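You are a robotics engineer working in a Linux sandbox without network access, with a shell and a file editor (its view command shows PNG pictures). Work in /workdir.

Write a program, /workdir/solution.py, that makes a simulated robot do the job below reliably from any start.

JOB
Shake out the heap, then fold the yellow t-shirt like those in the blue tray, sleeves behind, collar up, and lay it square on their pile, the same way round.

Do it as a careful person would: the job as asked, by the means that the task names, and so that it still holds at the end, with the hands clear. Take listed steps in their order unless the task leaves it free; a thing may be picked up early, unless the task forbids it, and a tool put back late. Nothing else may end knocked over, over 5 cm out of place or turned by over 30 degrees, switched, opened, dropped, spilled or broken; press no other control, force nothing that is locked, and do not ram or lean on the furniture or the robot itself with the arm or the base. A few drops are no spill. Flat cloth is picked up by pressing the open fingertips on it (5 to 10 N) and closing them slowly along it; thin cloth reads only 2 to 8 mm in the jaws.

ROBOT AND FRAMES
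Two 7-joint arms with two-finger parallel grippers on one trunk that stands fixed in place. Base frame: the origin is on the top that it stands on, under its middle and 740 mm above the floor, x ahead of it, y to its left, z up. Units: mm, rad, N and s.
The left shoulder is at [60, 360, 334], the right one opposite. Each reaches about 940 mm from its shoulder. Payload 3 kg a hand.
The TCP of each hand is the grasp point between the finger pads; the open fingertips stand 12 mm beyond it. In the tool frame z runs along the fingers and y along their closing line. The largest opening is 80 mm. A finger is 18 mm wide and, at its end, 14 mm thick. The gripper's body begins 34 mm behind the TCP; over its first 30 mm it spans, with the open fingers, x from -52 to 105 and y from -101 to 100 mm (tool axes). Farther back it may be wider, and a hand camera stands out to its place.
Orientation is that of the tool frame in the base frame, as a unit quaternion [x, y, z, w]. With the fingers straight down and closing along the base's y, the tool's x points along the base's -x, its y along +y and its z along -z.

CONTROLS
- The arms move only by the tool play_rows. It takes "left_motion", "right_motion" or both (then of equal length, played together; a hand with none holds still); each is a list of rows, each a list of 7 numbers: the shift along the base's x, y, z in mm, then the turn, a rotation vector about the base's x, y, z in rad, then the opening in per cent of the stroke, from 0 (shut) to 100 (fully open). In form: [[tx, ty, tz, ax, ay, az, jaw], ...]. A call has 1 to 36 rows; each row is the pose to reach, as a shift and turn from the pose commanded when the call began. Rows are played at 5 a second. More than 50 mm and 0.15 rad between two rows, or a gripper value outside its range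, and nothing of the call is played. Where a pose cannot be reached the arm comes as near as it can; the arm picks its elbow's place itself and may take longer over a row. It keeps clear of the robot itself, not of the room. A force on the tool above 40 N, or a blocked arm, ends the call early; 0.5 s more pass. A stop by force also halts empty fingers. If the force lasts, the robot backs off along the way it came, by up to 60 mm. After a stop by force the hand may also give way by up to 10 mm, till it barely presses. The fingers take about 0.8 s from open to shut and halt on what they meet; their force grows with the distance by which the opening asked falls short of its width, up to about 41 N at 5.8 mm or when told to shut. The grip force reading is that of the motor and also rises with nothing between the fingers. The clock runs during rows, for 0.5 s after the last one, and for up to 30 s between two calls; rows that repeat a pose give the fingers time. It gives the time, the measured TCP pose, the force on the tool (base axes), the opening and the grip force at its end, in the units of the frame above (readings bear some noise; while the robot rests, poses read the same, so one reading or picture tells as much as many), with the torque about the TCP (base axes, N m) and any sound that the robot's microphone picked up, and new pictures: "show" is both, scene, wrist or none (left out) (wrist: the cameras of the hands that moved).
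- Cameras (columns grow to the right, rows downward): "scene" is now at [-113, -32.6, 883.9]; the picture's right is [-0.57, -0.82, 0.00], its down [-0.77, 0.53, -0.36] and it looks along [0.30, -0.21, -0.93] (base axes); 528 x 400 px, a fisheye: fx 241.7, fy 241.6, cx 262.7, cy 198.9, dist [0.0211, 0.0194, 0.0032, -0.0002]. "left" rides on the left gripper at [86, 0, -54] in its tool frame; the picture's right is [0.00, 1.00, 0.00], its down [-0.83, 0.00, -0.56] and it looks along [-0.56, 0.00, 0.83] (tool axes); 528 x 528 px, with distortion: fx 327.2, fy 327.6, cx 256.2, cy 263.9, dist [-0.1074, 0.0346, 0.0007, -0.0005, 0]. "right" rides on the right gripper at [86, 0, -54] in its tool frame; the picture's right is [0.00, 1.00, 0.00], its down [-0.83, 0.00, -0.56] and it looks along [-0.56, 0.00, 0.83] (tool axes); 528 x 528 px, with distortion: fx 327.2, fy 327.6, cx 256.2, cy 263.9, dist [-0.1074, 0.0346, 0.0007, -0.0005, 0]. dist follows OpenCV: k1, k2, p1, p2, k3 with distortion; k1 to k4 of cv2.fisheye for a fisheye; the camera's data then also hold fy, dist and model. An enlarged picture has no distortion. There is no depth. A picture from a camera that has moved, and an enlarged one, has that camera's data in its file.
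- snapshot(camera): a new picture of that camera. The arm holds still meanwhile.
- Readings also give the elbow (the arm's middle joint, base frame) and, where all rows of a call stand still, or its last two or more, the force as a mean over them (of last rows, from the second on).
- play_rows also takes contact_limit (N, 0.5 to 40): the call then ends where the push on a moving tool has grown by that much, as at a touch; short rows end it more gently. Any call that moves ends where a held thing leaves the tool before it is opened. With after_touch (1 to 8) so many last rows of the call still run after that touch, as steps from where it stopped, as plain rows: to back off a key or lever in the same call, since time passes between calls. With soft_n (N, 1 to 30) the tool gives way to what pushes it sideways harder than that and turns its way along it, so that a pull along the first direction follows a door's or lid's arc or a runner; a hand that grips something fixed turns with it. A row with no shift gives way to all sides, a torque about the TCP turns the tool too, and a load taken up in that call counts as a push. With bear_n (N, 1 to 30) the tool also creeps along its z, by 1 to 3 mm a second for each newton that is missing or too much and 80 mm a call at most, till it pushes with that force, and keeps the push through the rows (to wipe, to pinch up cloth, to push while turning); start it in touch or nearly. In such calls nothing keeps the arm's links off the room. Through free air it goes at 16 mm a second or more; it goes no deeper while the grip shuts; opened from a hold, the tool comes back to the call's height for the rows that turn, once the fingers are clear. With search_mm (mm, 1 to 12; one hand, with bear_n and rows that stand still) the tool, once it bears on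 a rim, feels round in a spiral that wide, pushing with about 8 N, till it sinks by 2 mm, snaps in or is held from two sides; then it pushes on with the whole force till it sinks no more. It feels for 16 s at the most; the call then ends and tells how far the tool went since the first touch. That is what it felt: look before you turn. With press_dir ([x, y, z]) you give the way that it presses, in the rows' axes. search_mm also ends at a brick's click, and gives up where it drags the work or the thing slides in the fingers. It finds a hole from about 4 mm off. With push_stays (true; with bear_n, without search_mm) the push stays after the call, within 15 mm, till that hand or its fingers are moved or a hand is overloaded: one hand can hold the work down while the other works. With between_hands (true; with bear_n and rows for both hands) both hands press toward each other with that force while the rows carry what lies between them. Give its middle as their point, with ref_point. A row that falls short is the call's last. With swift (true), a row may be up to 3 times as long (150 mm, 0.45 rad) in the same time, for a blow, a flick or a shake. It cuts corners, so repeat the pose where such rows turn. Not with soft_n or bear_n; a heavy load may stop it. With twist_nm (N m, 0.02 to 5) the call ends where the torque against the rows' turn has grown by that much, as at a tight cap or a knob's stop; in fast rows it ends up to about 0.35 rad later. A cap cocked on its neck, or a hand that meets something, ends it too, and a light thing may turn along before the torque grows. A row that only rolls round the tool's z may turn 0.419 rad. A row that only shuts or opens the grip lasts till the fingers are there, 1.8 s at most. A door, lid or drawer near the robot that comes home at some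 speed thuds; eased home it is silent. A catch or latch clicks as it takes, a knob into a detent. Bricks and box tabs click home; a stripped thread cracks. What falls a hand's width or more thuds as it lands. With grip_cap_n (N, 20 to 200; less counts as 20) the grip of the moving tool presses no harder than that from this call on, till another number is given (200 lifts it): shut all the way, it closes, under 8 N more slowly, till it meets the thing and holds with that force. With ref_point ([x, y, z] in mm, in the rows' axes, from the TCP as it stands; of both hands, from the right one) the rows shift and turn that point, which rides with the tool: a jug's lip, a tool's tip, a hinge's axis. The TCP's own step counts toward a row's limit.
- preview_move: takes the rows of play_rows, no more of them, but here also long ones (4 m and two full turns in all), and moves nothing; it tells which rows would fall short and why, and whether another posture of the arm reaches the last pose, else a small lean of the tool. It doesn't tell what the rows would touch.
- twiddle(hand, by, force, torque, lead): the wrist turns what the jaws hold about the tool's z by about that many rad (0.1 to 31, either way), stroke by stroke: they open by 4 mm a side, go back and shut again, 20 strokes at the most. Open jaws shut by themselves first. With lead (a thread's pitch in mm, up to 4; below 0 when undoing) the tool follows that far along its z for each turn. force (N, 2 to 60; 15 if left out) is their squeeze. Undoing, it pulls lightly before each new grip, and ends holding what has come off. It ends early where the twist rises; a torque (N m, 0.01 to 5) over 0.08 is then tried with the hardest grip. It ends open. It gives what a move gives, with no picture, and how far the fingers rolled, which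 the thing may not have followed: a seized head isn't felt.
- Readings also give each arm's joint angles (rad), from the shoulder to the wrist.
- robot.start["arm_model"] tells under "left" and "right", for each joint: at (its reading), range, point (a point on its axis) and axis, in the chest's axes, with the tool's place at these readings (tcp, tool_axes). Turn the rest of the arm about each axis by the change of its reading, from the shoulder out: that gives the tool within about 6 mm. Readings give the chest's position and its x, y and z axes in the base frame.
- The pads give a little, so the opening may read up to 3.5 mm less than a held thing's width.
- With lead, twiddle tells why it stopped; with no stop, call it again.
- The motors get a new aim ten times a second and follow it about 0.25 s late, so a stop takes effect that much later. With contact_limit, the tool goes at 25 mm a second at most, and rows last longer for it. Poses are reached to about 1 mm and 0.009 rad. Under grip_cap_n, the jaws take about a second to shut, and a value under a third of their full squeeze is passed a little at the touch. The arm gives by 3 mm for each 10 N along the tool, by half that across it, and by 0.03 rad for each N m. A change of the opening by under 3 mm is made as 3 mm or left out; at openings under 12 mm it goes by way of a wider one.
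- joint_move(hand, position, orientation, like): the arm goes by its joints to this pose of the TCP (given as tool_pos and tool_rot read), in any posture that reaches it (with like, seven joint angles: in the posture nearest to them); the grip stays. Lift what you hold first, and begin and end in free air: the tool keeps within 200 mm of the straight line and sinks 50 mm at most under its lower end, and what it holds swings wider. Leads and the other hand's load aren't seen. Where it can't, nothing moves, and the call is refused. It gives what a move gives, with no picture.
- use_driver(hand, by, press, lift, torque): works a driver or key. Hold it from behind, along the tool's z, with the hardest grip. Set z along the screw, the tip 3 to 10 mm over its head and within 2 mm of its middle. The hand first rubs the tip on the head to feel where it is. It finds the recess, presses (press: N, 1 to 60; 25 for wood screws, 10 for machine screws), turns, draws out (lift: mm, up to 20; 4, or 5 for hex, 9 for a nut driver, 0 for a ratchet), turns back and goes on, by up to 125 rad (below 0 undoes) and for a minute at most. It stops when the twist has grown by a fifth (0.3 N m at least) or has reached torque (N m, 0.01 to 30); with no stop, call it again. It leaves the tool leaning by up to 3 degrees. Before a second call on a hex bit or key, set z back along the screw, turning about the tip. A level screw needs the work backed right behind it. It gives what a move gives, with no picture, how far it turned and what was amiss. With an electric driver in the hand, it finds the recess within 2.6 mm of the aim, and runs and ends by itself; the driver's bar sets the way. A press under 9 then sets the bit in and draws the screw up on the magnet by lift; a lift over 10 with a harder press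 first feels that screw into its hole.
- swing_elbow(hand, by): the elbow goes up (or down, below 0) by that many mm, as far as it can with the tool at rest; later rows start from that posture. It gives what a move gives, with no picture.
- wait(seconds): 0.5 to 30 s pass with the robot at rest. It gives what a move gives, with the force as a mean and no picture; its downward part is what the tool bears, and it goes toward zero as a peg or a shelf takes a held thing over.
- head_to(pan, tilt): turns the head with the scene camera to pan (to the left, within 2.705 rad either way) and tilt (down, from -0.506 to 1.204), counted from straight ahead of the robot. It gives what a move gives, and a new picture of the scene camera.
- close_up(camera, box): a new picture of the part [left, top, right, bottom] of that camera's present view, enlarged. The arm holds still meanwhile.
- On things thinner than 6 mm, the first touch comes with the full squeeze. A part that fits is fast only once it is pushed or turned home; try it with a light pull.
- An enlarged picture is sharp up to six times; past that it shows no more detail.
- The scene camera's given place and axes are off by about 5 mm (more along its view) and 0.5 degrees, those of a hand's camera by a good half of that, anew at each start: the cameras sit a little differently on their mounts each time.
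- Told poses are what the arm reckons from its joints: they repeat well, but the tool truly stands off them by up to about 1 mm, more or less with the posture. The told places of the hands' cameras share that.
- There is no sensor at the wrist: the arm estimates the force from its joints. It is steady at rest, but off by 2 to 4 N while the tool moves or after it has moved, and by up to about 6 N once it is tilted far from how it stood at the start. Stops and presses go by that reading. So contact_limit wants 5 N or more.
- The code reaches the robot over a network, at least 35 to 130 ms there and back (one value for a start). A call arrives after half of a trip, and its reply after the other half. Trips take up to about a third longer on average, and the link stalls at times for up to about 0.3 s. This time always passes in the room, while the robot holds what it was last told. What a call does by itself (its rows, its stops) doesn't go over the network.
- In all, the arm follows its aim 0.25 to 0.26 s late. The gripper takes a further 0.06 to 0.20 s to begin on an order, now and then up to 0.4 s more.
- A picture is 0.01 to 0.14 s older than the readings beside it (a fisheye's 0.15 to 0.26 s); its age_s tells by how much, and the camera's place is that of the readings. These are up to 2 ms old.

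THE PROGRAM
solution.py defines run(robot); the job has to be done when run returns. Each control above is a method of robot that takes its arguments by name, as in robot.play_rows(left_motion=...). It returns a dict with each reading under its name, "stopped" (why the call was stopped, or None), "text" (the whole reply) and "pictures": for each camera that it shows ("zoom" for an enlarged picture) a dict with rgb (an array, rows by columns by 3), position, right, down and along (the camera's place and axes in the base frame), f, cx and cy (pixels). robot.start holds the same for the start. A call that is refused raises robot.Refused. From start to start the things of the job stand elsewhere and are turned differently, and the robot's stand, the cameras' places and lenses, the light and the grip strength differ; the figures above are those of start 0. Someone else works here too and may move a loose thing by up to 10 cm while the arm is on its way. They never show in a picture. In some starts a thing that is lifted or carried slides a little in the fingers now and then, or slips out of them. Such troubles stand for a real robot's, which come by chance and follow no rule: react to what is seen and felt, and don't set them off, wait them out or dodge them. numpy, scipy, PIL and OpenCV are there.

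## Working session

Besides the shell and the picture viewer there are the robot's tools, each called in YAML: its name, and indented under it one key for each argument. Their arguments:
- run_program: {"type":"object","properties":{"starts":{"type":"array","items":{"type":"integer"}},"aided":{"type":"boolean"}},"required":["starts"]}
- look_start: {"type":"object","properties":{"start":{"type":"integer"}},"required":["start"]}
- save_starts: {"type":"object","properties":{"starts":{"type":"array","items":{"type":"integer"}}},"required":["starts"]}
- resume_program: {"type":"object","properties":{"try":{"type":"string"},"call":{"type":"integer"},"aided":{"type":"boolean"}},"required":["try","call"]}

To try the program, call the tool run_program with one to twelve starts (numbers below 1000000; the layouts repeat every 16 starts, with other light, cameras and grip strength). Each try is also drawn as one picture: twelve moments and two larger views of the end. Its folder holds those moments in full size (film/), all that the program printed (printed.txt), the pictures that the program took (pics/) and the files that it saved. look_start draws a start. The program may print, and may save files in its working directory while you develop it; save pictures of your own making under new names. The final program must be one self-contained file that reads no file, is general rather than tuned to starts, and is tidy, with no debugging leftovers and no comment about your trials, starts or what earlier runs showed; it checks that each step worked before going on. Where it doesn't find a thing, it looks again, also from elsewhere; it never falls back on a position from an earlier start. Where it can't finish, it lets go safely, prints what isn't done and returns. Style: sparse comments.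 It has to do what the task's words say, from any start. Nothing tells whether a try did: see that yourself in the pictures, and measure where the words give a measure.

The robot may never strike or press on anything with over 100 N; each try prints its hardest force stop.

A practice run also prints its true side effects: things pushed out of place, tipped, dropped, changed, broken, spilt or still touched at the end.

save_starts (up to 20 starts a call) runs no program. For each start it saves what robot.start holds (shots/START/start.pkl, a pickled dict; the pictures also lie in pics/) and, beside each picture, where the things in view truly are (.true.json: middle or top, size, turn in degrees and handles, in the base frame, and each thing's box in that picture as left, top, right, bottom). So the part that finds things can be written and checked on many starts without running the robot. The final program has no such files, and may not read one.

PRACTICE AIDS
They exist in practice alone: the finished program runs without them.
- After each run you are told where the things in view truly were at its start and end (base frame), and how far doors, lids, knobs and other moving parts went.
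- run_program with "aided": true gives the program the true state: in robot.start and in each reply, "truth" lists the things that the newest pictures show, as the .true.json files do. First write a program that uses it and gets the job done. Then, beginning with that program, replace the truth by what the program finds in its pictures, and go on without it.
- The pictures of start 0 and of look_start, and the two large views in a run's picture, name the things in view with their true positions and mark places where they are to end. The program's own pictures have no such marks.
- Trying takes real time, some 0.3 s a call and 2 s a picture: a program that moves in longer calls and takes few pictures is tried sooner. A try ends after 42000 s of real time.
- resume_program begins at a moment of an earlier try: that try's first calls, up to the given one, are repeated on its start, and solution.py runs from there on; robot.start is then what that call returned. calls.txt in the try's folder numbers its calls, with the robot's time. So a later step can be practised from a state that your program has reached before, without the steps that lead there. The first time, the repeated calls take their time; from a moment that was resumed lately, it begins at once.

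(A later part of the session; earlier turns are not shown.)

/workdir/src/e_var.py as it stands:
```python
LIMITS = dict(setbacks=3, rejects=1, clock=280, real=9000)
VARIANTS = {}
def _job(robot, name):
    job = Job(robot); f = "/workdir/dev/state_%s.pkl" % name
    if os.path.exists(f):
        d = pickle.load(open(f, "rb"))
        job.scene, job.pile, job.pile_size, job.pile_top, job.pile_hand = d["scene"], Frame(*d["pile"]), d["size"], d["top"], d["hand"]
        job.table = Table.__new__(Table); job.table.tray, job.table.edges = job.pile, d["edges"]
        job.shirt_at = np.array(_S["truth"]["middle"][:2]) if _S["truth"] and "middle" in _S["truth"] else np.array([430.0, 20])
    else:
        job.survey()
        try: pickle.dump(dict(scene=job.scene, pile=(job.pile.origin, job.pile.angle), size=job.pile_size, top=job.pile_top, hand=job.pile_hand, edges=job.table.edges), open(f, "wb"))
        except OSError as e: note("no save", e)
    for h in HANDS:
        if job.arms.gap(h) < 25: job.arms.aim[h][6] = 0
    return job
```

View /workdir/view/m.png

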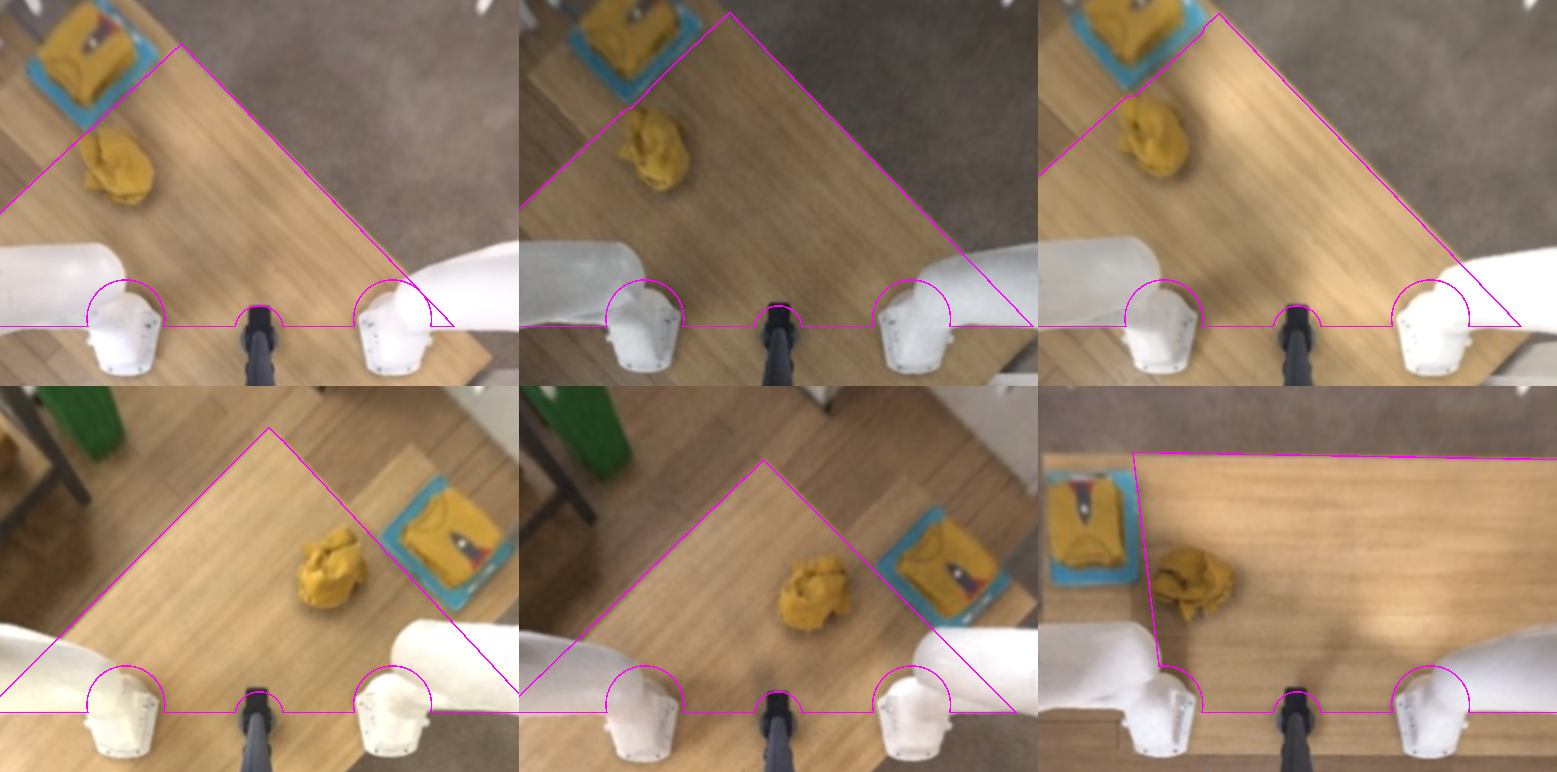

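```bash
cd /workdir && ls && wc -l src/* && cat dev/build.sh && cat src/a_see.py
```

```text
__pycache__
dev
pics
runs
shots
solution.py
src
src_018
start0
view
  329 src/a_see.py
  225 src/b_move.py
  660 src/c_job.py
   87 src/d_dev.py
   16 src/e_var.py
   16 src/e_var_base.py
 1333 total
#!/bin/sh
cd /workdir
if [ "$1" = final ]; then cat src/a_see.py src/b_move.py src/c_job.py | grep -v '#DEV$' > solution.py
else cat src/a_see.py src/b_move.py src/c_job.py src/d_dev.py src/e_var.py > solution.py; fi
python3 -m py_compile solution.py && wc -l solution.py
"""Shake out the yellow t-shirt, fold it and lay it on the pile in the blue tray."""
from contextlib import suppress
from itertools import permutations, product

import cv2
import numpy as np
from scipy.ndimage import binary_fill_holes, gaussian_filter1d, maximum_filter1d
from scipy.spatial import cKDTree
from scipy.spatial.transform import Rotation

HANDS = ("left", "right")
OTHER = {"left": "right", "right": "left"}
SIDE = {"left": 1.0, "right": -1.0}
SHOULDER = {"left": np.array([60.0, 360.0]), "right": np.array([60.0, -360.0])}
POST = np.array([30.0, 0.0])
UP = np.array([0.0, 0.0, 1.0])

# Half of the flat shirt's outline: across from the middle, and along from the collar's top.
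HALF_SHIRT = np.array([(0, -6), (40, -5), (52, 0), (62, -10), (136, -41), (197, -69), (250, -105),
                       (202, -188), (161, -180), (161, -426), (0, -426)], float)
SHIRT_LENGTH = 426.0


class Setback(Exception):
    """A step did not work; the job is taken up again from what is seen."""


def vec(*parts):
    return np.hstack(parts).astype(float)


def unit(v):
    return v / (np.linalg.norm(v, axis=-1, keepdims=True) + 1e-9)


def heading(v):
    return np.degrees(np.arctan2(v[..., 1], v[..., 0]))


def direction(degrees):
    a = np.radians(degrees)
    return np.stack([np.cos(a), np.sin(a)], -1)


def left_of(v):
    return np.stack([-v[..., 1], v[..., 0]], -1)


def wrap(degrees):
    return (degrees + 180) % 360 - 180


def resample(polygon, step):
    """Evenly spaced points of a closed outline, anticlockwise, with their outward normals."""
    if np.sum(left_of(polygon) * np.roll(polygon, -1, 0)) < 0:
        polygon = polygon[::-1]
    closed = np.vstack([polygon, polygon[:1]])
    run = np.r_[0, np.cumsum(np.linalg.norm(np.diff(closed, axis=0), axis=1))]
    at = np.linspace(0, run[-1], max(8, int(run[-1] / step)), endpoint=False)
    points = np.stack([np.interp(at, run, closed[:, k]) for k in (0, 1)], 1)
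    smooth = gaussian_filter1d(points, 5 / step, axis=0, mode="wrap")
    return points, -left_of(unit(np.roll(smooth, -1, 0) - np.roll(smooth, 1, 0)))


class Frame:
    """A place on the table with a collar direction; arrays give many frames at once."""

    def __init__(self, origin, angle):
        self.origin, self.angle = np.asarray(origin, float), angle
        self.along = direction(angle)
        self.across = -left_of(self.along)

    def world(self, u, v):
        return self.origin + u * self.across + v * self.along

    def local(self, points):
        return np.stack([(points - self.origin) @ self.across, (points - self.origin) @ self.along], -1)


def project(picture, points):
    """Pixels of base-frame points; those that the camera cannot see come out negative."""
    axes = np.array([picture["right"], picture["down"], picture["along"]], float)
    x, y, z = np.moveaxis((points - np.asarray(picture["position"], float)) @ axes.T, -1, 0)
    k = picture.get("dist")
    if picture.get("model") == "fisheye":
        r = np.hypot(x, y) + 1e-9
        t = np.arctan2(r, z)
        scale = t * (1 + t**2 * (k[0] + t**2 * (k[1] + t**2 * (k[2] + t**2 * k[3])))) / r
        u, v, seen = x * scale, y * scale, t < 1.15
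    else:
        u, v = x / np.maximum(z, 1.0), y / np.maximum(z, 1.0)
        r2 = np.minimum(u * u + v * v, 3.0)
        seen = (z > 1) & (r2 < 2.2)
        if k is not None and len(k):
            radial = 1 + r2 * (k[0] + r2 * (k[1] + r2 * k[4]))
            u, v = (u * radial + 2 * k[2] * u * v + k[3] * (r2 + 2 * u * u),
                    v * radial + k[2] * (r2 + 2 * v * v) + 2 * k[3] * u * v)
    pixels = np.stack([u * picture["f"] + picture["cx"], v * picture.get("fy", picture["f"]) + picture["cy"]], -1)
    pixels[~seen] = -1e4
    return pixels


class View:
    """A picture redrawn to scale on a plane, with the colours that matter picked out."""

    def __init__(self, picture, origin, axes, low, high, res):
        self.picture, self.origin, self.axes = picture, np.asarray(origin, float), np.asarray(axes, float)
        self.low, self.res = np.asarray(low, float), res
        grid = np.stack(np.meshgrid(*(np.arange(a, b, res) for a, b in zip(low, high))), -1)
        pixels = project(picture, self.origin + grid @ self.axes).astype(np.float32)
        rows, columns = picture["rgb"].shape[:2]
        self.seen = np.all((pixels >= 0) & (pixels <= [columns - 1, picture.get("last_row", rows - 1)]), -1)
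        smooth = cv2.GaussianBlur(np.asarray(picture["rgb"], np.float32), (0, 0), 0.8)
        self.rgb = cv2.remap(smooth, pixels[..., 0], pixels[..., 1], cv2.INTER_LINEAR) + 4
        r, g, b = np.moveaxis(self.rgb, -1, 0)
        self.yellow = self.seen & (b < 0.585 * g) & (r > 0.93 * g) & (r < 1.6 * g) & (g > 22)
        self.blue = self.seen & (b > 1.35 * r) & (g > 1.3 * r)
        self.red = self.seen & (r > 1.9 * g) & (r > 45)
        self.navy = self.seen & (b > 1.17 * g) & (g < 1.3 * r) & (b > 1.0 * r)

    @classmethod
    def level(cls, picture, centre, half, z=3.0, res=2.0):
        return cls(picture, z * UP, np.eye(3)[:2], np.subtract(centre, half), np.add(centre, half), res)

    @classmethod
    def upright(cls, picture, foot, sideways, half, bottom, top, res=2.0):
        return cls(picture, vec(foot[:2], 0), [vec(sideways, 0), UP], (-half, bottom), (half, top), res)

    def points(self, mask):
        return self.low + self.res * np.argwhere(mask)[:, ::-1]

    def grid(self):
        return self.points(np.ones_like(self.seen)).reshape(*self.seen.shape, 2)

    def blobs(self, mask, least, bridge=6.0):
        """Connected parts of a mask with at least that area, holes filled, largest first."""
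        size = 2 * int(round(bridge / self.res / 2)) + 1
        mask = cv2.morphologyEx(mask.astype(np.uint8), cv2.MORPH_OPEN, np.ones((2, 2), np.uint8))
        mask = cv2.morphologyEx(mask, cv2.MORPH_CLOSE, cv2.getStructuringElement(cv2.MORPH_ELLIPSE, (size, size)))
        _, labels, stats, _ = cv2.connectedComponentsWithStats(mask)
        areas = stats[1:, cv2.CC_STAT_AREA] * self.res**2
        return [Blob(self, binary_fill_holes(labels == k + 1)) for k in np.argsort(-areas) if areas[k] >= least]

    def cloths(self, least=5000, within=True):
        near = cv2.dilate(self.yellow.astype(np.uint8), np.ones((int(50 / self.res),) * 2, np.uint8)) > 0
        return self.blobs((self.yellow | (self.red | self.navy) & near) & within, least)


class Blob:
    def __init__(self, view, mask):
        self.view, self.mask = view, mask
        self.points = view.points(mask)
        self.centre = self.points.mean(0)
        self.area = len(self.points) * view.res**2
        contour = max(cv2.findContours(mask.astype(np.uint8), cv2.RETR_EXTERNAL, cv2.CHAIN_APPROX_NONE)[0], key=len)
        self.outline, self.normals = resample(view.low + view.res * contour[:, 0].astype(float), 3.0)
        rim = cv2.dilate(mask.astype(np.uint8), np.ones((5, 5), np.uint8)) > 0
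        self.whole = view.seen[rim].all() and not (rim[[0, -1]].any() or rim[:, [0, -1]].any())
        self.motif = view.points(mask & (view.red | view.navy))
        self.shows_motif = len(self.motif) * view.res**2 > 150

    def holds(self, points):
        column, row = np.moveaxis(np.round((points - self.view.low) / self.view.res).astype(int), -1, 0)
        rows, columns = self.mask.shape
        return self.mask[row.clip(0, rows - 1), column.clip(0, columns - 1)]

    def porthole(self):
        """The middle of the pale spot in the motif, or of all the motif where there is none."""
        _, g, b = np.moveaxis(self.view.rgb, -1, 0)
        near = cv2.dilate((self.mask & self.view.navy).astype(np.uint8), np.ones((int(30 / self.view.res),) * 2, np.uint8))
        pale = self.view.blobs((near > 0) & (self.depth() > 15) & (b > 0.72 * g) & (g > np.median(g[self.mask])), 40)
        return pale[0].centre if pale else self.motif.mean(0)

    def depth(self):
        return cv2.distanceTransform(self.mask.astype(np.uint8), cv2.DIST_L2, 5) * self.view.res

    def lifted(self, points, z):
        """Where points of the view lie if they are truly at that height."""
        eye = np.asarray(self.view.picture["position"], float)
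        return eye[:2] + (points - eye[:2]) * (eye[2] - z) / (eye[2] - self.view.origin[2])

    def spot_near(self, point, inset):
        """The spot nearest to a point that lies that far inside."""
        depth = self.depth()
        spots = self.view.points(depth >= min(inset, depth.max()))
        return spots[np.argmin(np.linalg.norm(spots - point, axis=1))]

    def edge_from(self, spot, outward):
        line = spot + np.arange(0.0, 300)[:, None] * outward
        return line[np.argmin(self.holds(line))]

    def box(self, collar=None):
        """Frame and size (across, along) of the tightest rectangle, headed most nearly that way."""
        centre, size, angle = cv2.minAreaRect(self.outline.astype(np.float32))
        if collar is None:
            collar = angle if size[0] > size[1] else angle + 90
        turns = int(round(wrap(collar - angle) / 90))
        return Frame(centre, angle + 90 * turns), np.array(size if turns % 2 else size[::-1])


def straight_edges(blob):
    """Pairs of corners with a fairly straight border between them, as (unlikeness to the hem, corner, corner)."""
    outline, n = blob.outline, len(blob.outline)
    bend = wrap(heading(np.roll(outline, -10, 0) - outline) - heading(outline - np.roll(outline, 10, 0)))
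    corners = np.flatnonzero((bend > 42) & (bend == maximum_filter1d(bend, 15, mode="wrap")))
    edges = []
    for a, b in permutations(corners, 2):
        chord = outline[b] - outline[a]
        length, inward = np.linalg.norm(chord), left_of(unit(chord))
        off = (outline[a] - outline[np.arange(a, b + n * (b < a)) % n]) @ inward
        if 200 < length < 390 and off.max() < 45 and off.min() > -75:
            sides = [unit(outline[(k + 40 * way) % n] - outline[(k + 5 * way) % n]) @ inward for k, way in ((a, -1), (b, 1))]
            skew = np.degrees(np.arccos(np.clip(sides, -1, 1)))
            cost = ((length - 308) / 30)**2 + (off.max() / 14)**2 + (off.min() / 30)**2
            cost += np.sum(np.minimum((skew / 22)**2, 2) + np.maximum(70 - bend[[a, b]], 0) / 12)
            edges.append((cost, outline[a], outline[b]))
    return sorted(edges, key=lambda edge: edge[0])


SHIRT, SHIRT_NORMALS = resample(np.vstack([HALF_SHIRT, HALF_SHIRT[-2:0:-1] * [-1, 1]]), 14.0)
# How much it matters for the folding that the cloth reaches each point of the outline.
SHIRT_WEIGHTS = np.select([np.abs(SHIRT[:, 0]) < 100, np.abs(SHIRT[:, 0]) > 166, SHIRT[:, 1] > -200, SHIRT[:, 1] < -385],
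                          [np.where(SHIRT[:, 1] > -200, 1.0, 0.7), 0.0, 0.45, 0.4], 0.8)


class ShirtFit:
    """The flat shirt's outline, slid from the best of some guessed frames onto the borders of a blob."""

    def __init__(self, blob, guesses):
        self.blob = blob
        outline, tree = blob.outline, cKDTree(blob.outline)
        origin, angle = np.array([g.origin for g in guesses]), np.array([g.angle for g in guesses])
        for sigma in (24, 18, 14, 12, 10, 9, 8, 8):
            frames = Frame(origin[:, None], angle[:, None])
            points = frames.world(SHIRT[:, :1], SHIRT[:, 1:])
            facing = frames.world(SHIRT_NORMALS[:, :1], SHIRT_NORMALS[:, 1:]) - frames.origin
            distance, nearest = tree.query(points)
            normal = blob.normals[nearest]
            weight = np.exp(-0.5 * (distance / sigma)**2) * (np.sum(facing * normal, -1) > 0.6) * (0.25 + SHIRT_WEIGHTS)
            lever = np.sum(left_of(points - frames.origin) * normal, -1) / 200
            rows = np.concatenate([normal, lever[..., None]], -1)
            miss = np.sum((outline[nearest] - points) * normal, -1)
            system = np.einsum("sp,spi,spj->sij", weight, rows, rows) + 0.3 * np.eye(3)
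            step = np.linalg.solve(system, np.einsum("sp,spi->si", weight * miss, rows)[..., None])[..., 0]
            origin, angle = origin + step[:, :2], angle + np.degrees(step[:, 2] / 200)
        best = np.argmax(weight.sum(1))
        self.frame = Frame(origin[best], angle[best])
        self.outline = self.frame.local(outline)
        self.match = weight[best].sum() / np.sum(0.25 + SHIRT_WEIGHTS)
        self.shortfalls = distance[best] * ~blob.holds(points[best]) * SHIRT_WEIGHTS
        self.sleeves = min(np.max(side * self.outline[:, 0]) for side in (1, -1))

    def edge_near(self, u, v):
        return self.blob.outline[np.argmin(np.linalg.norm(self.outline - [u, v], axis=1))]


class Table:
    """The free part of the top: inside its edges, clear of the tray and of the robot's own feet."""

    def __init__(self, view, tray):
        self.tray = tray
        towards = tray.across * np.sign(tray.across @ (tray.origin - POST))
        self.edges = [(towards, towards @ tray.origin - 90)]
        grid = view.grid()
        logs = np.log(cv2.GaussianBlur(view.rgb, (0, 0), 0.8))
        tone = np.dstack([logs[..., 0] - logs[..., 1], logs[..., 2] - logs[..., 1], 0.35 * logs[..., 1]])
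        things = cv2.dilate((view.yellow | view.blue | ~view.seen).astype(np.uint8), np.ones((9, 9), np.uint8)) > 0
        sample = ~things & (np.abs(grid[..., 0] - 290) < 140) & (np.abs(grid[..., 1]) < 170)
        wood = ~things & (np.linalg.norm(tone[..., :2] - np.median(tone[sample][:, :2], 0), axis=-1) < 0.1)
        wood &= (grid[..., 0] > 140) & (grid @ towards < self.edges[0][1])
        layers = np.dstack([tone, wood]).astype(np.float32)
        for angle in (tray.angle, tray.angle + 180, heading(towards)):
            self.find_edge(view, layers, angle)

    def find_edge(self, view, layers, angle):
        """Add the nearest long, sharp, straight border of the wood that faces about that way."""
        offsets, run = np.arange(330.0, 850, 4), np.arange(-800.0, 800, 8)
        angles = angle + np.arange(-7, 7.1, 1)
        counts, shares = [], []
        for outward in direction(angles):
            where = (offsets[:, None, None] * outward + run[:, None] * left_of(outward) - view.low) / view.res
            band = cv2.remap(layers, *np.moveaxis(where.astype(np.float32), -1, 0), cv2.INTER_LINEAR)
            inner, outer = np.roll(band, 2, 0), np.roll(band, -2, 0)
            wood = np.roll(band[..., 3], 4, 0) > 0.9
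            sharp = wood & (np.linalg.norm((inner - outer)[..., :3], axis=-1) > 0.05)
            counts.append(sharp.sum(1))
            shares.append(sharp.sum(1) / (wood.sum(1) + 8))
        score = np.array(counts) * (np.array(shares) > 0.55)
        score[:, :4] = score[:, -2:] = 0
        found = np.flatnonzero(score.max(0) >= 22)
        if len(found):
            near = score[:, found[0]:found[0] + 10]
            turn, offset = np.unravel_index(np.argmax(near), near.shape)
            self.edges.append((direction(angles[turn]), offsets[found[0] + offset]))

    def room(self, points):
        """How far points lie inside the free part."""
        gaps = [offset - points @ outward for outward, offset in self.edges]
        gaps += [np.linalg.norm(points - foot, axis=-1) - 105 for foot in SHOULDER.values()]
        gaps += [np.linalg.norm(points - POST, axis=-1) - 65, points[..., 0] - 40, self.from_pile(points) - 20]
        return np.min(gaps, 0)

    def roomiest(self, hand):
        spots = np.mgrid[280:560:20, -240:241:20].reshape(2, -1).T.astype(float)
        near = np.abs(np.linalg.norm(spots - SHOULDER[hand], axis=1) - 500)
        return spots[np.argmax(np.minimum(self.room(spots), 220) - 0.3 * near - 0.2 * np.abs(spots[:, 1]))]

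    def from_pile(self, points):
        return np.linalg.norm(np.maximum(np.abs(self.tray.local(points)) - [100, 120], 0), axis=-1)


def find_piles(view):
    """Yellow cloth with a blue rim round it, the best rimmed first."""
    near_blue = cv2.dilate(view.blue.astype(np.uint8), np.ones((int(44 / view.res),) * 2, np.uint8))
    rim = Blob(view, near_blue > 0) if near_blue.any() else None
    piles = []
    for part in view.blobs(view.blue, 1200, bridge=44):
        centre, size, angle = cv2.minAreaRect(part.points.astype(np.float32))
        inside = np.all(np.abs(Frame(centre, angle + 90).local(view.grid())) < np.array(size) / 2 + 20, -1)
        piles += [(rim.holds(cloth.outline).mean(), cloth) for cloth in view.cloths(12000, inside)[:1]]
    return [cloth for rimmed, cloth in sorted(piles, key=lambda p: -p[0] * p[1].area) if rimmed > 0.25]


def collar_frame(blob):
    """Frame and size of a folded shirt that lies face up: its motif is at the end away from the collar."""
    frame, size = blob.box()
    if blob.shows_motif and frame.local(blob.motif)[:, 1].mean() > 0:
        frame = Frame(frame.origin, frame.angle + 180)
    return frame, size
```

```bash
cd /workdir && cat src/b_move.py && cat src/d_dev.py && cat src/e_var.py
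```

```text
FAST, BRISK, EASY, SLOW = 115.0, 70.0, 45.0, 14.0  # mm a row
FINGERS_DOWN = Rotation.from_quat([0, 1, 0, 0])
TIP, FINGER = 12.0, 14.0
UPPER_ARM, FOREARM = 327.0, 393.0
# Balls (x, y, z, radius) that fill the hand and wrist, in the tool frame.
HAND_BALLS = np.array([(0, 0, -10, 28), (0, 68, -70, 38), (0, -68, -70, 38), (0, 0, -70, 42),
                       (80, 0, -70, 35), (0, 0, -150, 50), (0, 0, -220, 54)], float)


def at(place=None, turn=None, jaw=None, rows=1):
    """A waypoint: TCP place, (yaw, pitch, roll) from fingers down, opening in mm. What is left out stays."""
    blank = [np.nan] * 3
    return vec(blank if place is None else place, blank if turn is None else turn, np.nan if jaw is None else jaw, rows)


def rotation(turn):
    return Rotation.from_euler("ZYX", turn, degrees=True) * FINGERS_DOWN


def drop_to_tips(turn, opening):
    """How far the lowest corner of the fingertips lies below the TCP."""
    corners = [(x, y * (opening / 2 + FINGER), TIP) for x in (-9, 9) for y in (-1, 1)]
    return -rotation(turn).apply(corners)[:, 2].min()


def tilted(turn, towards, degrees):
    """That turn, rolled so that the fingers point that much towards a side."""
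    return vec(turn[:2], degrees * np.sign(left_of(direction(turn[0])) @ towards))


def balls(poses):
    return poses[:, None, :3] + np.einsum("nij,bj->nbi", rotation(poses[:, 3:6]).as_matrix(), HAND_BALLS[:, :3])


def radius(hand, place):
    return np.linalg.norm(place[..., :2] - SHOULDER[hand], axis=-1)


def azimuth(hand, place):
    return heading(place[..., :2] - SHOULDER[hand])


def easy_yaw(hand, place):
    """The yaw that leaves the last joint in the middle of its range."""
    return azimuth(hand, place) - 45 * SIDE[hand]


def wrist_strain(hand, place, lean):
    """How far the wrist is out of easy range or too straight, or the elbow behind its base, at an outward lean."""
    a = np.radians(lean)
    out = radius(hand, place) - 207 * np.sin(a) - 88 * np.cos(a)
    up = place[2] + 207 * np.cos(a) - 88 * np.sin(a) - 333
    span = np.hypot(out, up)
    bend = np.arccos(np.clip((UPPER_ARM**2 + span**2 - FOREARM**2) / (2 * UPPER_ARM * span), -1, 1))
    elbow_out, elbow_up = (UPPER_ARM * f(np.arctan2(up, out) + bend) for f in (np.cos, np.sin))
    wrist = np.degrees(np.arctan2(up - elbow_up, out - elbow_out)) + 78 - lean
    return (np.maximum(span - 680, 0) + np.maximum(250 - span, 0) + np.maximum(-40 - elbow_out, 0)
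            + 0.5 * np.maximum(14 - wrist, 0))


def leaning(hand, place, yaw, level=False, apart=np.inf):
    """The turn with that yaw, leant no more than reach needs and a hand that far behind its back allows.

    Level keeps both fingertips at one height.
    """
    leans = np.arange(-30.0, 46, 2)
    lean = np.radians(leans[np.argmin(wrist_strain(hand, place, leans) + 0.05 * np.abs(leans))])
    ahead, aside = np.sin(lean) * direction(azimuth(hand, place) - yaw)
    roll = np.degrees(np.arcsin(aside))
    pitch = min(-np.degrees(np.arctan2(ahead, np.cos(lean))), (apart - 125) / 8)
    return vec(yaw, pitch, np.clip(roll, -5, 5) if level else roll)


def hover(hand, place, z):
    """The point at that height over a place, or as near to it as the arm gets with ease."""
    outward = unit(place[:2] - SHOULDER[hand])
    return vec(place[:2] + outward * max(340 - radius(hand, place), 0), z)


def reach_cost(hand, place):
    r = radius(hand, place)
    return (0.04 * np.maximum(430 - r, 0)**2 + 0.3 * np.maximum(335 - r, 0)**2 + 3 * np.maximum(285 - r, 0)**2
            + 3 * np.maximum(r - 745, 0)**2 + 2 * np.maximum(175 - np.linalg.norm(place - POST, axis=-1), 0)**2)


def pair_cost(left, right):
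    """Grows as two hands get out of easy reach or into the way of each other's arm."""
    apart = np.linalg.norm(left - right, axis=-1)
    cost = reach_cost("left", left) + reach_cost("right", right)
    for hand, own, other in (("left", left, right), ("right", right, left)):
        arm = unit(own - SHOULDER[hand])
        aside = -SIDE[hand] * np.sum((other - own) * left_of(arm), -1)
        clear = np.where(np.sum((other - own) * arm, -1) > 0, apart, aside)
        cost = cost + np.maximum(np.minimum(0.95 * apart, 220) - clear, 0)**2
    return cost


def back_to_back(places):
    """Yaws that point the cameras away from each other, the jaws closing across the line between the hands."""
    yaw = wrap(heading(places["left"][:2] - places["right"][:2]) - 90)
    return {"left": yaw - 90, "right": yaw + 90}


class ForceStop(Setback):
    """The robot ended a move early."""


class Arms:
    def __init__(self, robot):
        self.robot, self.state = robot, robot.start
        self.aim = {}
        for hand in HANDS:
            self.reset(hand)

    def reset(self, hand):
        turn = (self.turn(hand) * FINGERS_DOWN.inv()).as_euler("ZYX", degrees=True)
        self.aim[hand] = vec(self.place(hand), turn, min(self.gap(hand), 80))

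    def place(self, hand):
        return np.array(self.state[hand + "_tool_pos"], float)

    def turn(self, hand):
        return Rotation.from_quat(self.state[hand + "_tool_rot"])

    def gap(self, hand):
        return self.state[hand + "_finger_gap"]

    def holds(self, hand):
        return self.aim[hand][6] == 0 and self.gap(hand) > 0.6

    def call(self, name, **arguments):
        try:
            reply = getattr(self.robot, name)(**arguments)
        except self.robot.Refused as refusal:
            raise Setback(f"{name} was refused: {refusal}") from refusal
        if "left_tool_pos" in reply:
            self.state = reply
        return reply

    def picture(self, camera):
        picture = self.call("snapshot", camera=camera)["pictures"][camera]
        return dict(picture, last_row=350) if camera in HANDS else picture

    def enlarged(self, scene, point, half):
        """A close-up of the scene camera around a point."""
        middle = project(scene, point[None])[0]
        reach = np.clip(half * scene["f"] / np.linalg.norm(point - scene["position"]), 30, 190)
        rows, columns = scene["rgb"].shape[:2]
        middle = np.clip(middle, reach, [columns - reach, rows - reach])
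        box = [int(b) for b in (*(middle - reach), *(middle + reach))]
        return self.call("close_up", camera="scene", box=box)["pictures"]["zoom"]

    def plan(self, paths, step):
        """One pose a row for each hand, the hands passing their waypoints together."""
        poses = {hand: self.aim[hand][None] for hand in paths}
        for k in range(max(map(len, paths.values()))):
            lines, rows = {}, 1
            for hand, path in paths.items():
                start, waypoint = poses[hand][-1], path[k] if k < len(path) else at()
                line = np.linspace(start, np.where(np.isnan(waypoint[:7]), start, waypoint[:7]), 121)
                r = radius(hand, line)
                least = np.minimum(min(r[0], r[-1]), np.interp(line[:, 2], (150, 400), (345, 440)))
                line[:, :2] += unit(line[:, :2] - SHOULDER[hand]) * np.maximum(least - r, 0)[:, None]
                change = 120 * np.diff(line, axis=0)
                rows = max(rows, waypoint[7], np.linalg.norm(change[:, :3], axis=1).max() / step,
                           np.linalg.norm(change[0, 3:6]) / (6.8 * max(1, step / EASY)))
                lines[hand] = line
            picks = np.linspace(0, 120, int(np.ceil(rows - 1e-6)) + 1)[1:]
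            for hand, line in lines.items():
                poses[hand] = np.vstack([poses[hand], np.array([np.interp(picks, range(121), c) for c in line.T]).T])
        return {hand: p[1:] for hand, p in poses.items()}

    def rows(self, poses):
        return {hand + "_motion": np.c_[p[:, :3] - self.place(hand),
                                        (rotation(p[:, 3:6]) * self.turn(hand).inv()).as_rotvec(),
                                        np.clip(p[:, 6] / 0.8, 0, 100)].tolist() for hand, p in poses.items()}

    def hand_gap(self, poses):
        left, right = (balls(poses.get(hand, self.aim[hand][None])) for hand in HANDS)
        sizes = HAND_BALLS[:, 3]
        return np.min(np.linalg.norm(left[:, :, None] - right[:, None], axis=-1) - sizes[:, None] - sizes)

    def can_reach(self, paths):
        poses = self.plan(paths, 140.0)
        rows = {name: r[:36] for name, r in self.rows(poses).items()}
        try:
            return "every row is in reach" in self.call("preview_move", **rows)["text"]
        except Setback:
            return False

    def move(self, paths, step=FAST, **options):
        poses = self.plan(paths, step)
        if self.hand_gap(poses) < min(5, self.hand_gap({}) - 1):
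            return self.move_in_turn(paths, step)
        if step > EASY:
            options["swift"] = True
        while len(next(iter(poses.values()))):
            turned = np.max([np.abs(p[:, 3:6] - self.aim[hand][3:6]).sum(1) for hand, p in poses.items()], 0)
            count = min(36, int(np.argmax(np.r_[turned, 999] > 170)))
            self.play({hand: p[:count] for hand, p in poses.items()}, options)
            poses = {hand: p[count:] for hand, p in poses.items()}

    def move_in_turn(self, paths, step):
        clear = [hand for hand in paths if self.hand_gap(self.plan({hand: paths[hand]}, step)) > 5]
        if len(paths) < 2 or not clear or any(map(self.holds, HANDS)):
            raise Setback("the hands would meet")
        for hand in (clear[0], OTHER[clear[0]]):
            self.move({hand: paths[hand]}, step)

    def play(self, poses, options):
        reply = self.call("play_rows", **self.rows(poses), **options)
        short = False
        for hand, p in poses.items():
            p = np.vstack([self.aim[hand], p])
            miss = (np.linalg.norm(p[:, :3] - self.place(hand), axis=1)
                    + 100 * (rotation(p[:, 3:6]) * self.turn(hand).inv()).magnitude())
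            if miss[-1] > 22 or reply["stopped"]:
                nearest = p[len(p) - 1 - np.argmin(miss[::-1])]
                self.aim[hand], short = vec(self.place(hand), nearest[3:]), True
            else:
                self.aim[hand] = p[-1]
        if short:
            raise ForceStop(reply["stopped"]) if reply["stopped"] else Setback("a pose was out of reach")


# ---- development harness ----
import os, time, traceback, pickle
_LOG = open("log.txt", "w"); _T0 = time.time(); _S = {"n": 0, "truth": None, "clock": 0, "calls": 0, "setbacks": 0}
class _Quit(Exception): pass
def note(*a): print("[%d %.0fs]" % (_S["calls"], _S["clock"]), *a, file=_LOG, flush=True)
def _brief(t): return " ".join("%s=%s" % (k[:4], str(np.array(t[k]).astype(int).tolist()).replace(" ", "")) for k in ("centre", "corners", "own_corners", "neck", "top_z") if k in t)
def _save(tag, im):
    _S["n"] += 1; cv2.imwrite("d%02d_%s.png" % (_S["n"], tag), im)
def draw(tag, blob, fit=None, marks=(), upright=False):
    if blob is None: return
    v = blob.view
    if not upright:
        c = (blob.outline.min(0) + blob.outline.max(0)) / 2; h = max(np.ptp(blob.outline, axis=0).max() / 2 + 30, 170)
        v = View.level(v.picture, c, (h, h), v.origin[2], h / 200)
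    o = np.clip(v.rgb, 0, 255).astype(np.uint8)[:, :, ::-1].copy(); o[~v.seen] //= 2
    px = lambda q: tuple(((q - v.low) / v.res).astype(int).tolist())
    for q in blob.outline[::3]: cv2.circle(o, px(q), 0, (255, 255, 255), -1)
    if fit is not None:
        for q, m in zip(fit.frame.world(SHIRT[:, :1], SHIRT[:, 1:]), 1.0 * (fit.shortfalls < 13)): cv2.circle(o, px(q), 1, (0, int(255 * m), int(255 * (1 - m))), -1)
    for q in marks: cv2.circle(o, px(q), 3, (255, 0, 255), -1)
    _save(tag, np.ascontiguousarray(o[::-1] if upright else np.rot90(o)[:, ::-1]))
    t = _S["truth"] or {}
    note("draw", _S["n"], tag, _brief(t))
def peek(job, tag, camera=None, point=None, half=300):
    a = job.arms
    if camera: _save(tag, a.picture(camera)["rgb"][:, :, ::-1]); return
    if point is None:
        hs = [h for h in HANDS if a.aim[h][6] == 0] or HANDS
        point = np.mean([a.place(h) for h in hs], 0); point[2] = max(point[2] - 120, 0)
    _save(tag, a.enlarged(job.scene, point, half)["rgb"][:, :, ::-1])
    t = _S["truth"] or {}
    note("peek", _S["n"], tag, _brief(t), _S.get("pile"))
def profile(blob, frame):
    q = frame.local(blob.outline)
    note("profile", [(int(b[:, 0].min()), int(b[:, 0].max())) for b in (q[np.abs(q[:, 1] - v) < 12] for v in (-40, -100, -170, -240, -310, -390)) if len(b)], "v", int(q[:, 1].min()), int(q[:, 1].max()))
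def keep(tag, picture):
    p = dict(picture); p["rgb"] = cv2.imencode(".jpg", np.asarray(p["rgb"]), [1, 93])[1]
    pickle.dump(p, open("k%03d_%s.pkl" % (_S["calls"], tag), "wb"))
def _top():
    p = [q for q in _S.get("pile") or [] if q[2] > 28]
    return Frame(p[0][:2], p[0][3] + 90) if p else None
def truth_pile(frame):
    t = _top(); return t and ("err", t.local(frame.origin).round(), round(wrap(frame.angle - t.angle), 1))
def truth_final():
    t, s = _top(), _S["truth"]
    return t and s and ("TRUE centre %s corners %s neck %s top %s piles %s" % (t.local(np.array(s["centre"][:2])).round(), t.local(np.array(s["corners"])[:, :2]).astype(int).tolist(), t.local(np.array(s["neck"][:2])).round(), s["top_z"], _S["pile"]))
def rejected_hook(job):
    _S["rejects"] = _S.get("rejects", 0) + 1
    if _S["rejects"] > LIMITS["rejects"]: raise _Quit()
def setback_hook(job):
    _S["setbacks"] += 1
    if job.scene is not None: peek(job, "setback", half=400)
    if _S["setbacks"] > LIMITS["setbacks"]: raise _Quit()
def _elbow(h, r):
    e = (np.array(r[h + "_elbow"][:2]) - SHOULDER[h]) * [1, SIDE[h]]
    return "(%d,%d)" % ((e[1] - e[0]) / 2**.5, e[1])
class _Proxy:
    def __init__(s, robot): s.r = robot; s.start = robot.start; s.Refused = robot.Refused; s.see(robot.start)
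    def see(s, r):
        for t in r.get("truth") or []:
            if t["name"] == "yellow t-shirt": _S["truth"] = t
        _S["pile"] = [(*map(int, t["centre"]), int(t["yaw"])) for t in r.get("truth") or [] if "yaw" in t and t["name"] != "yellow t-shirt"] or _S.get("pile")
        _S["clock"] = r.get("clock", _S["clock"])
    def __getattr__(s, name):
        def f(**k):
            if _S["clock"] > LIMITS["clock"] or time.time() - _T0 > LIMITS["real"]: raise _Quit()
            try: r = getattr(s.r, name)(**k)
            except s.Refused as e: note("REFUSED", name, e); raise
            _S["calls"] += 1; s.see(r)
            extra = [l for l in r.get("text", "").split("\n") if l and not l.startswith(("left_", "right_", "clock", "chest", "head pan", "left joints", "right joints", "pictures", "truth", "stops so far", "taken", "stopped in")) and "times; it has" not in l]
            extra = [l for l in extra if not l.startswith(("played", "every row"))]
            if extra or r.get("stopped"): note("  TEXT", name, r.get("stopped"), " | ".join(extra)[:400])
            if name in ("play_rows", "joint_move", "swing_elbow"):
                note("  mv %.0f" % (time.time() - _T0), *["%s %s F%s g%.1f q%s e%s" % (h[0], np.round(r[h + "_tool_pos"]).astype(int).tolist(), np.round(r[h + "_ft_force"]).astype(int).tolist(), r[h + "_finger_gap"], np.round(r[h + "_joint angles"], 1).tolist(), _elbow(h, r)) for h in HANDS if h + "_motion" in k or k.get("hand") == h])
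            return r
        return f
_run = run
def run(robot):
    try: start = int(os.getcwd().split("start")[-1].split("_")[0])
    except ValueError: start = -1
    number = int(os.path.basename(os.getcwd())[:3]) if os.path.basename(os.getcwd())[:3].isdigit() else 0
    v = VARIANTS.get("run%d" % number, VARIANTS.get(start, {})); P.update(v); note("start", start, v, time.strftime("%H:%M:%S"))
    try: globals().get("dev_main", _run)(_Proxy(robot)); note("END")
    except _Quit: note("QUIT"); print("quit")
    except Exception: note(traceback.format_exc()); print("EXC")
LIMITS = dict(setbacks=3, rejects=1, clock=280, real=9000)
VARIANTS = {}
def _job(robot, name):
    job = Job(robot); f = "/workdir/dev/state_%s.pkl" % name
    if os.path.exists(f):
        d = pickle.load(open(f, "rb"))
        job.scene, job.pile, job.pile_size, job.pile_top, job.pile_hand = d["scene"], Frame(*d["pile"]), d["size"], d["top"], d["hand"]
        job.table = Table.__new__(Table); job.table.tray, job.table.edges = job.pile, d["edges"]
        job.shirt_at = np.array(_S["truth"]["middle"][:2]) if _S["truth"] and "middle" in _S["truth"] else np.array([430.0, 20])
    else:
        job.survey()
        try: pickle.dump(dict(scene=job.scene, pile=(job.pile.origin, job.pile.angle), size=job.pile_size, top=job.pile_top, hand=job.pile_hand, edges=job.table.edges), open(f, "wb"))
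        except OSError as e: note("no save", e)
    for h in HANDS:
        if job.arms.gap(h) < 25: job.arms.aim[h][6] = 0
    return job
```

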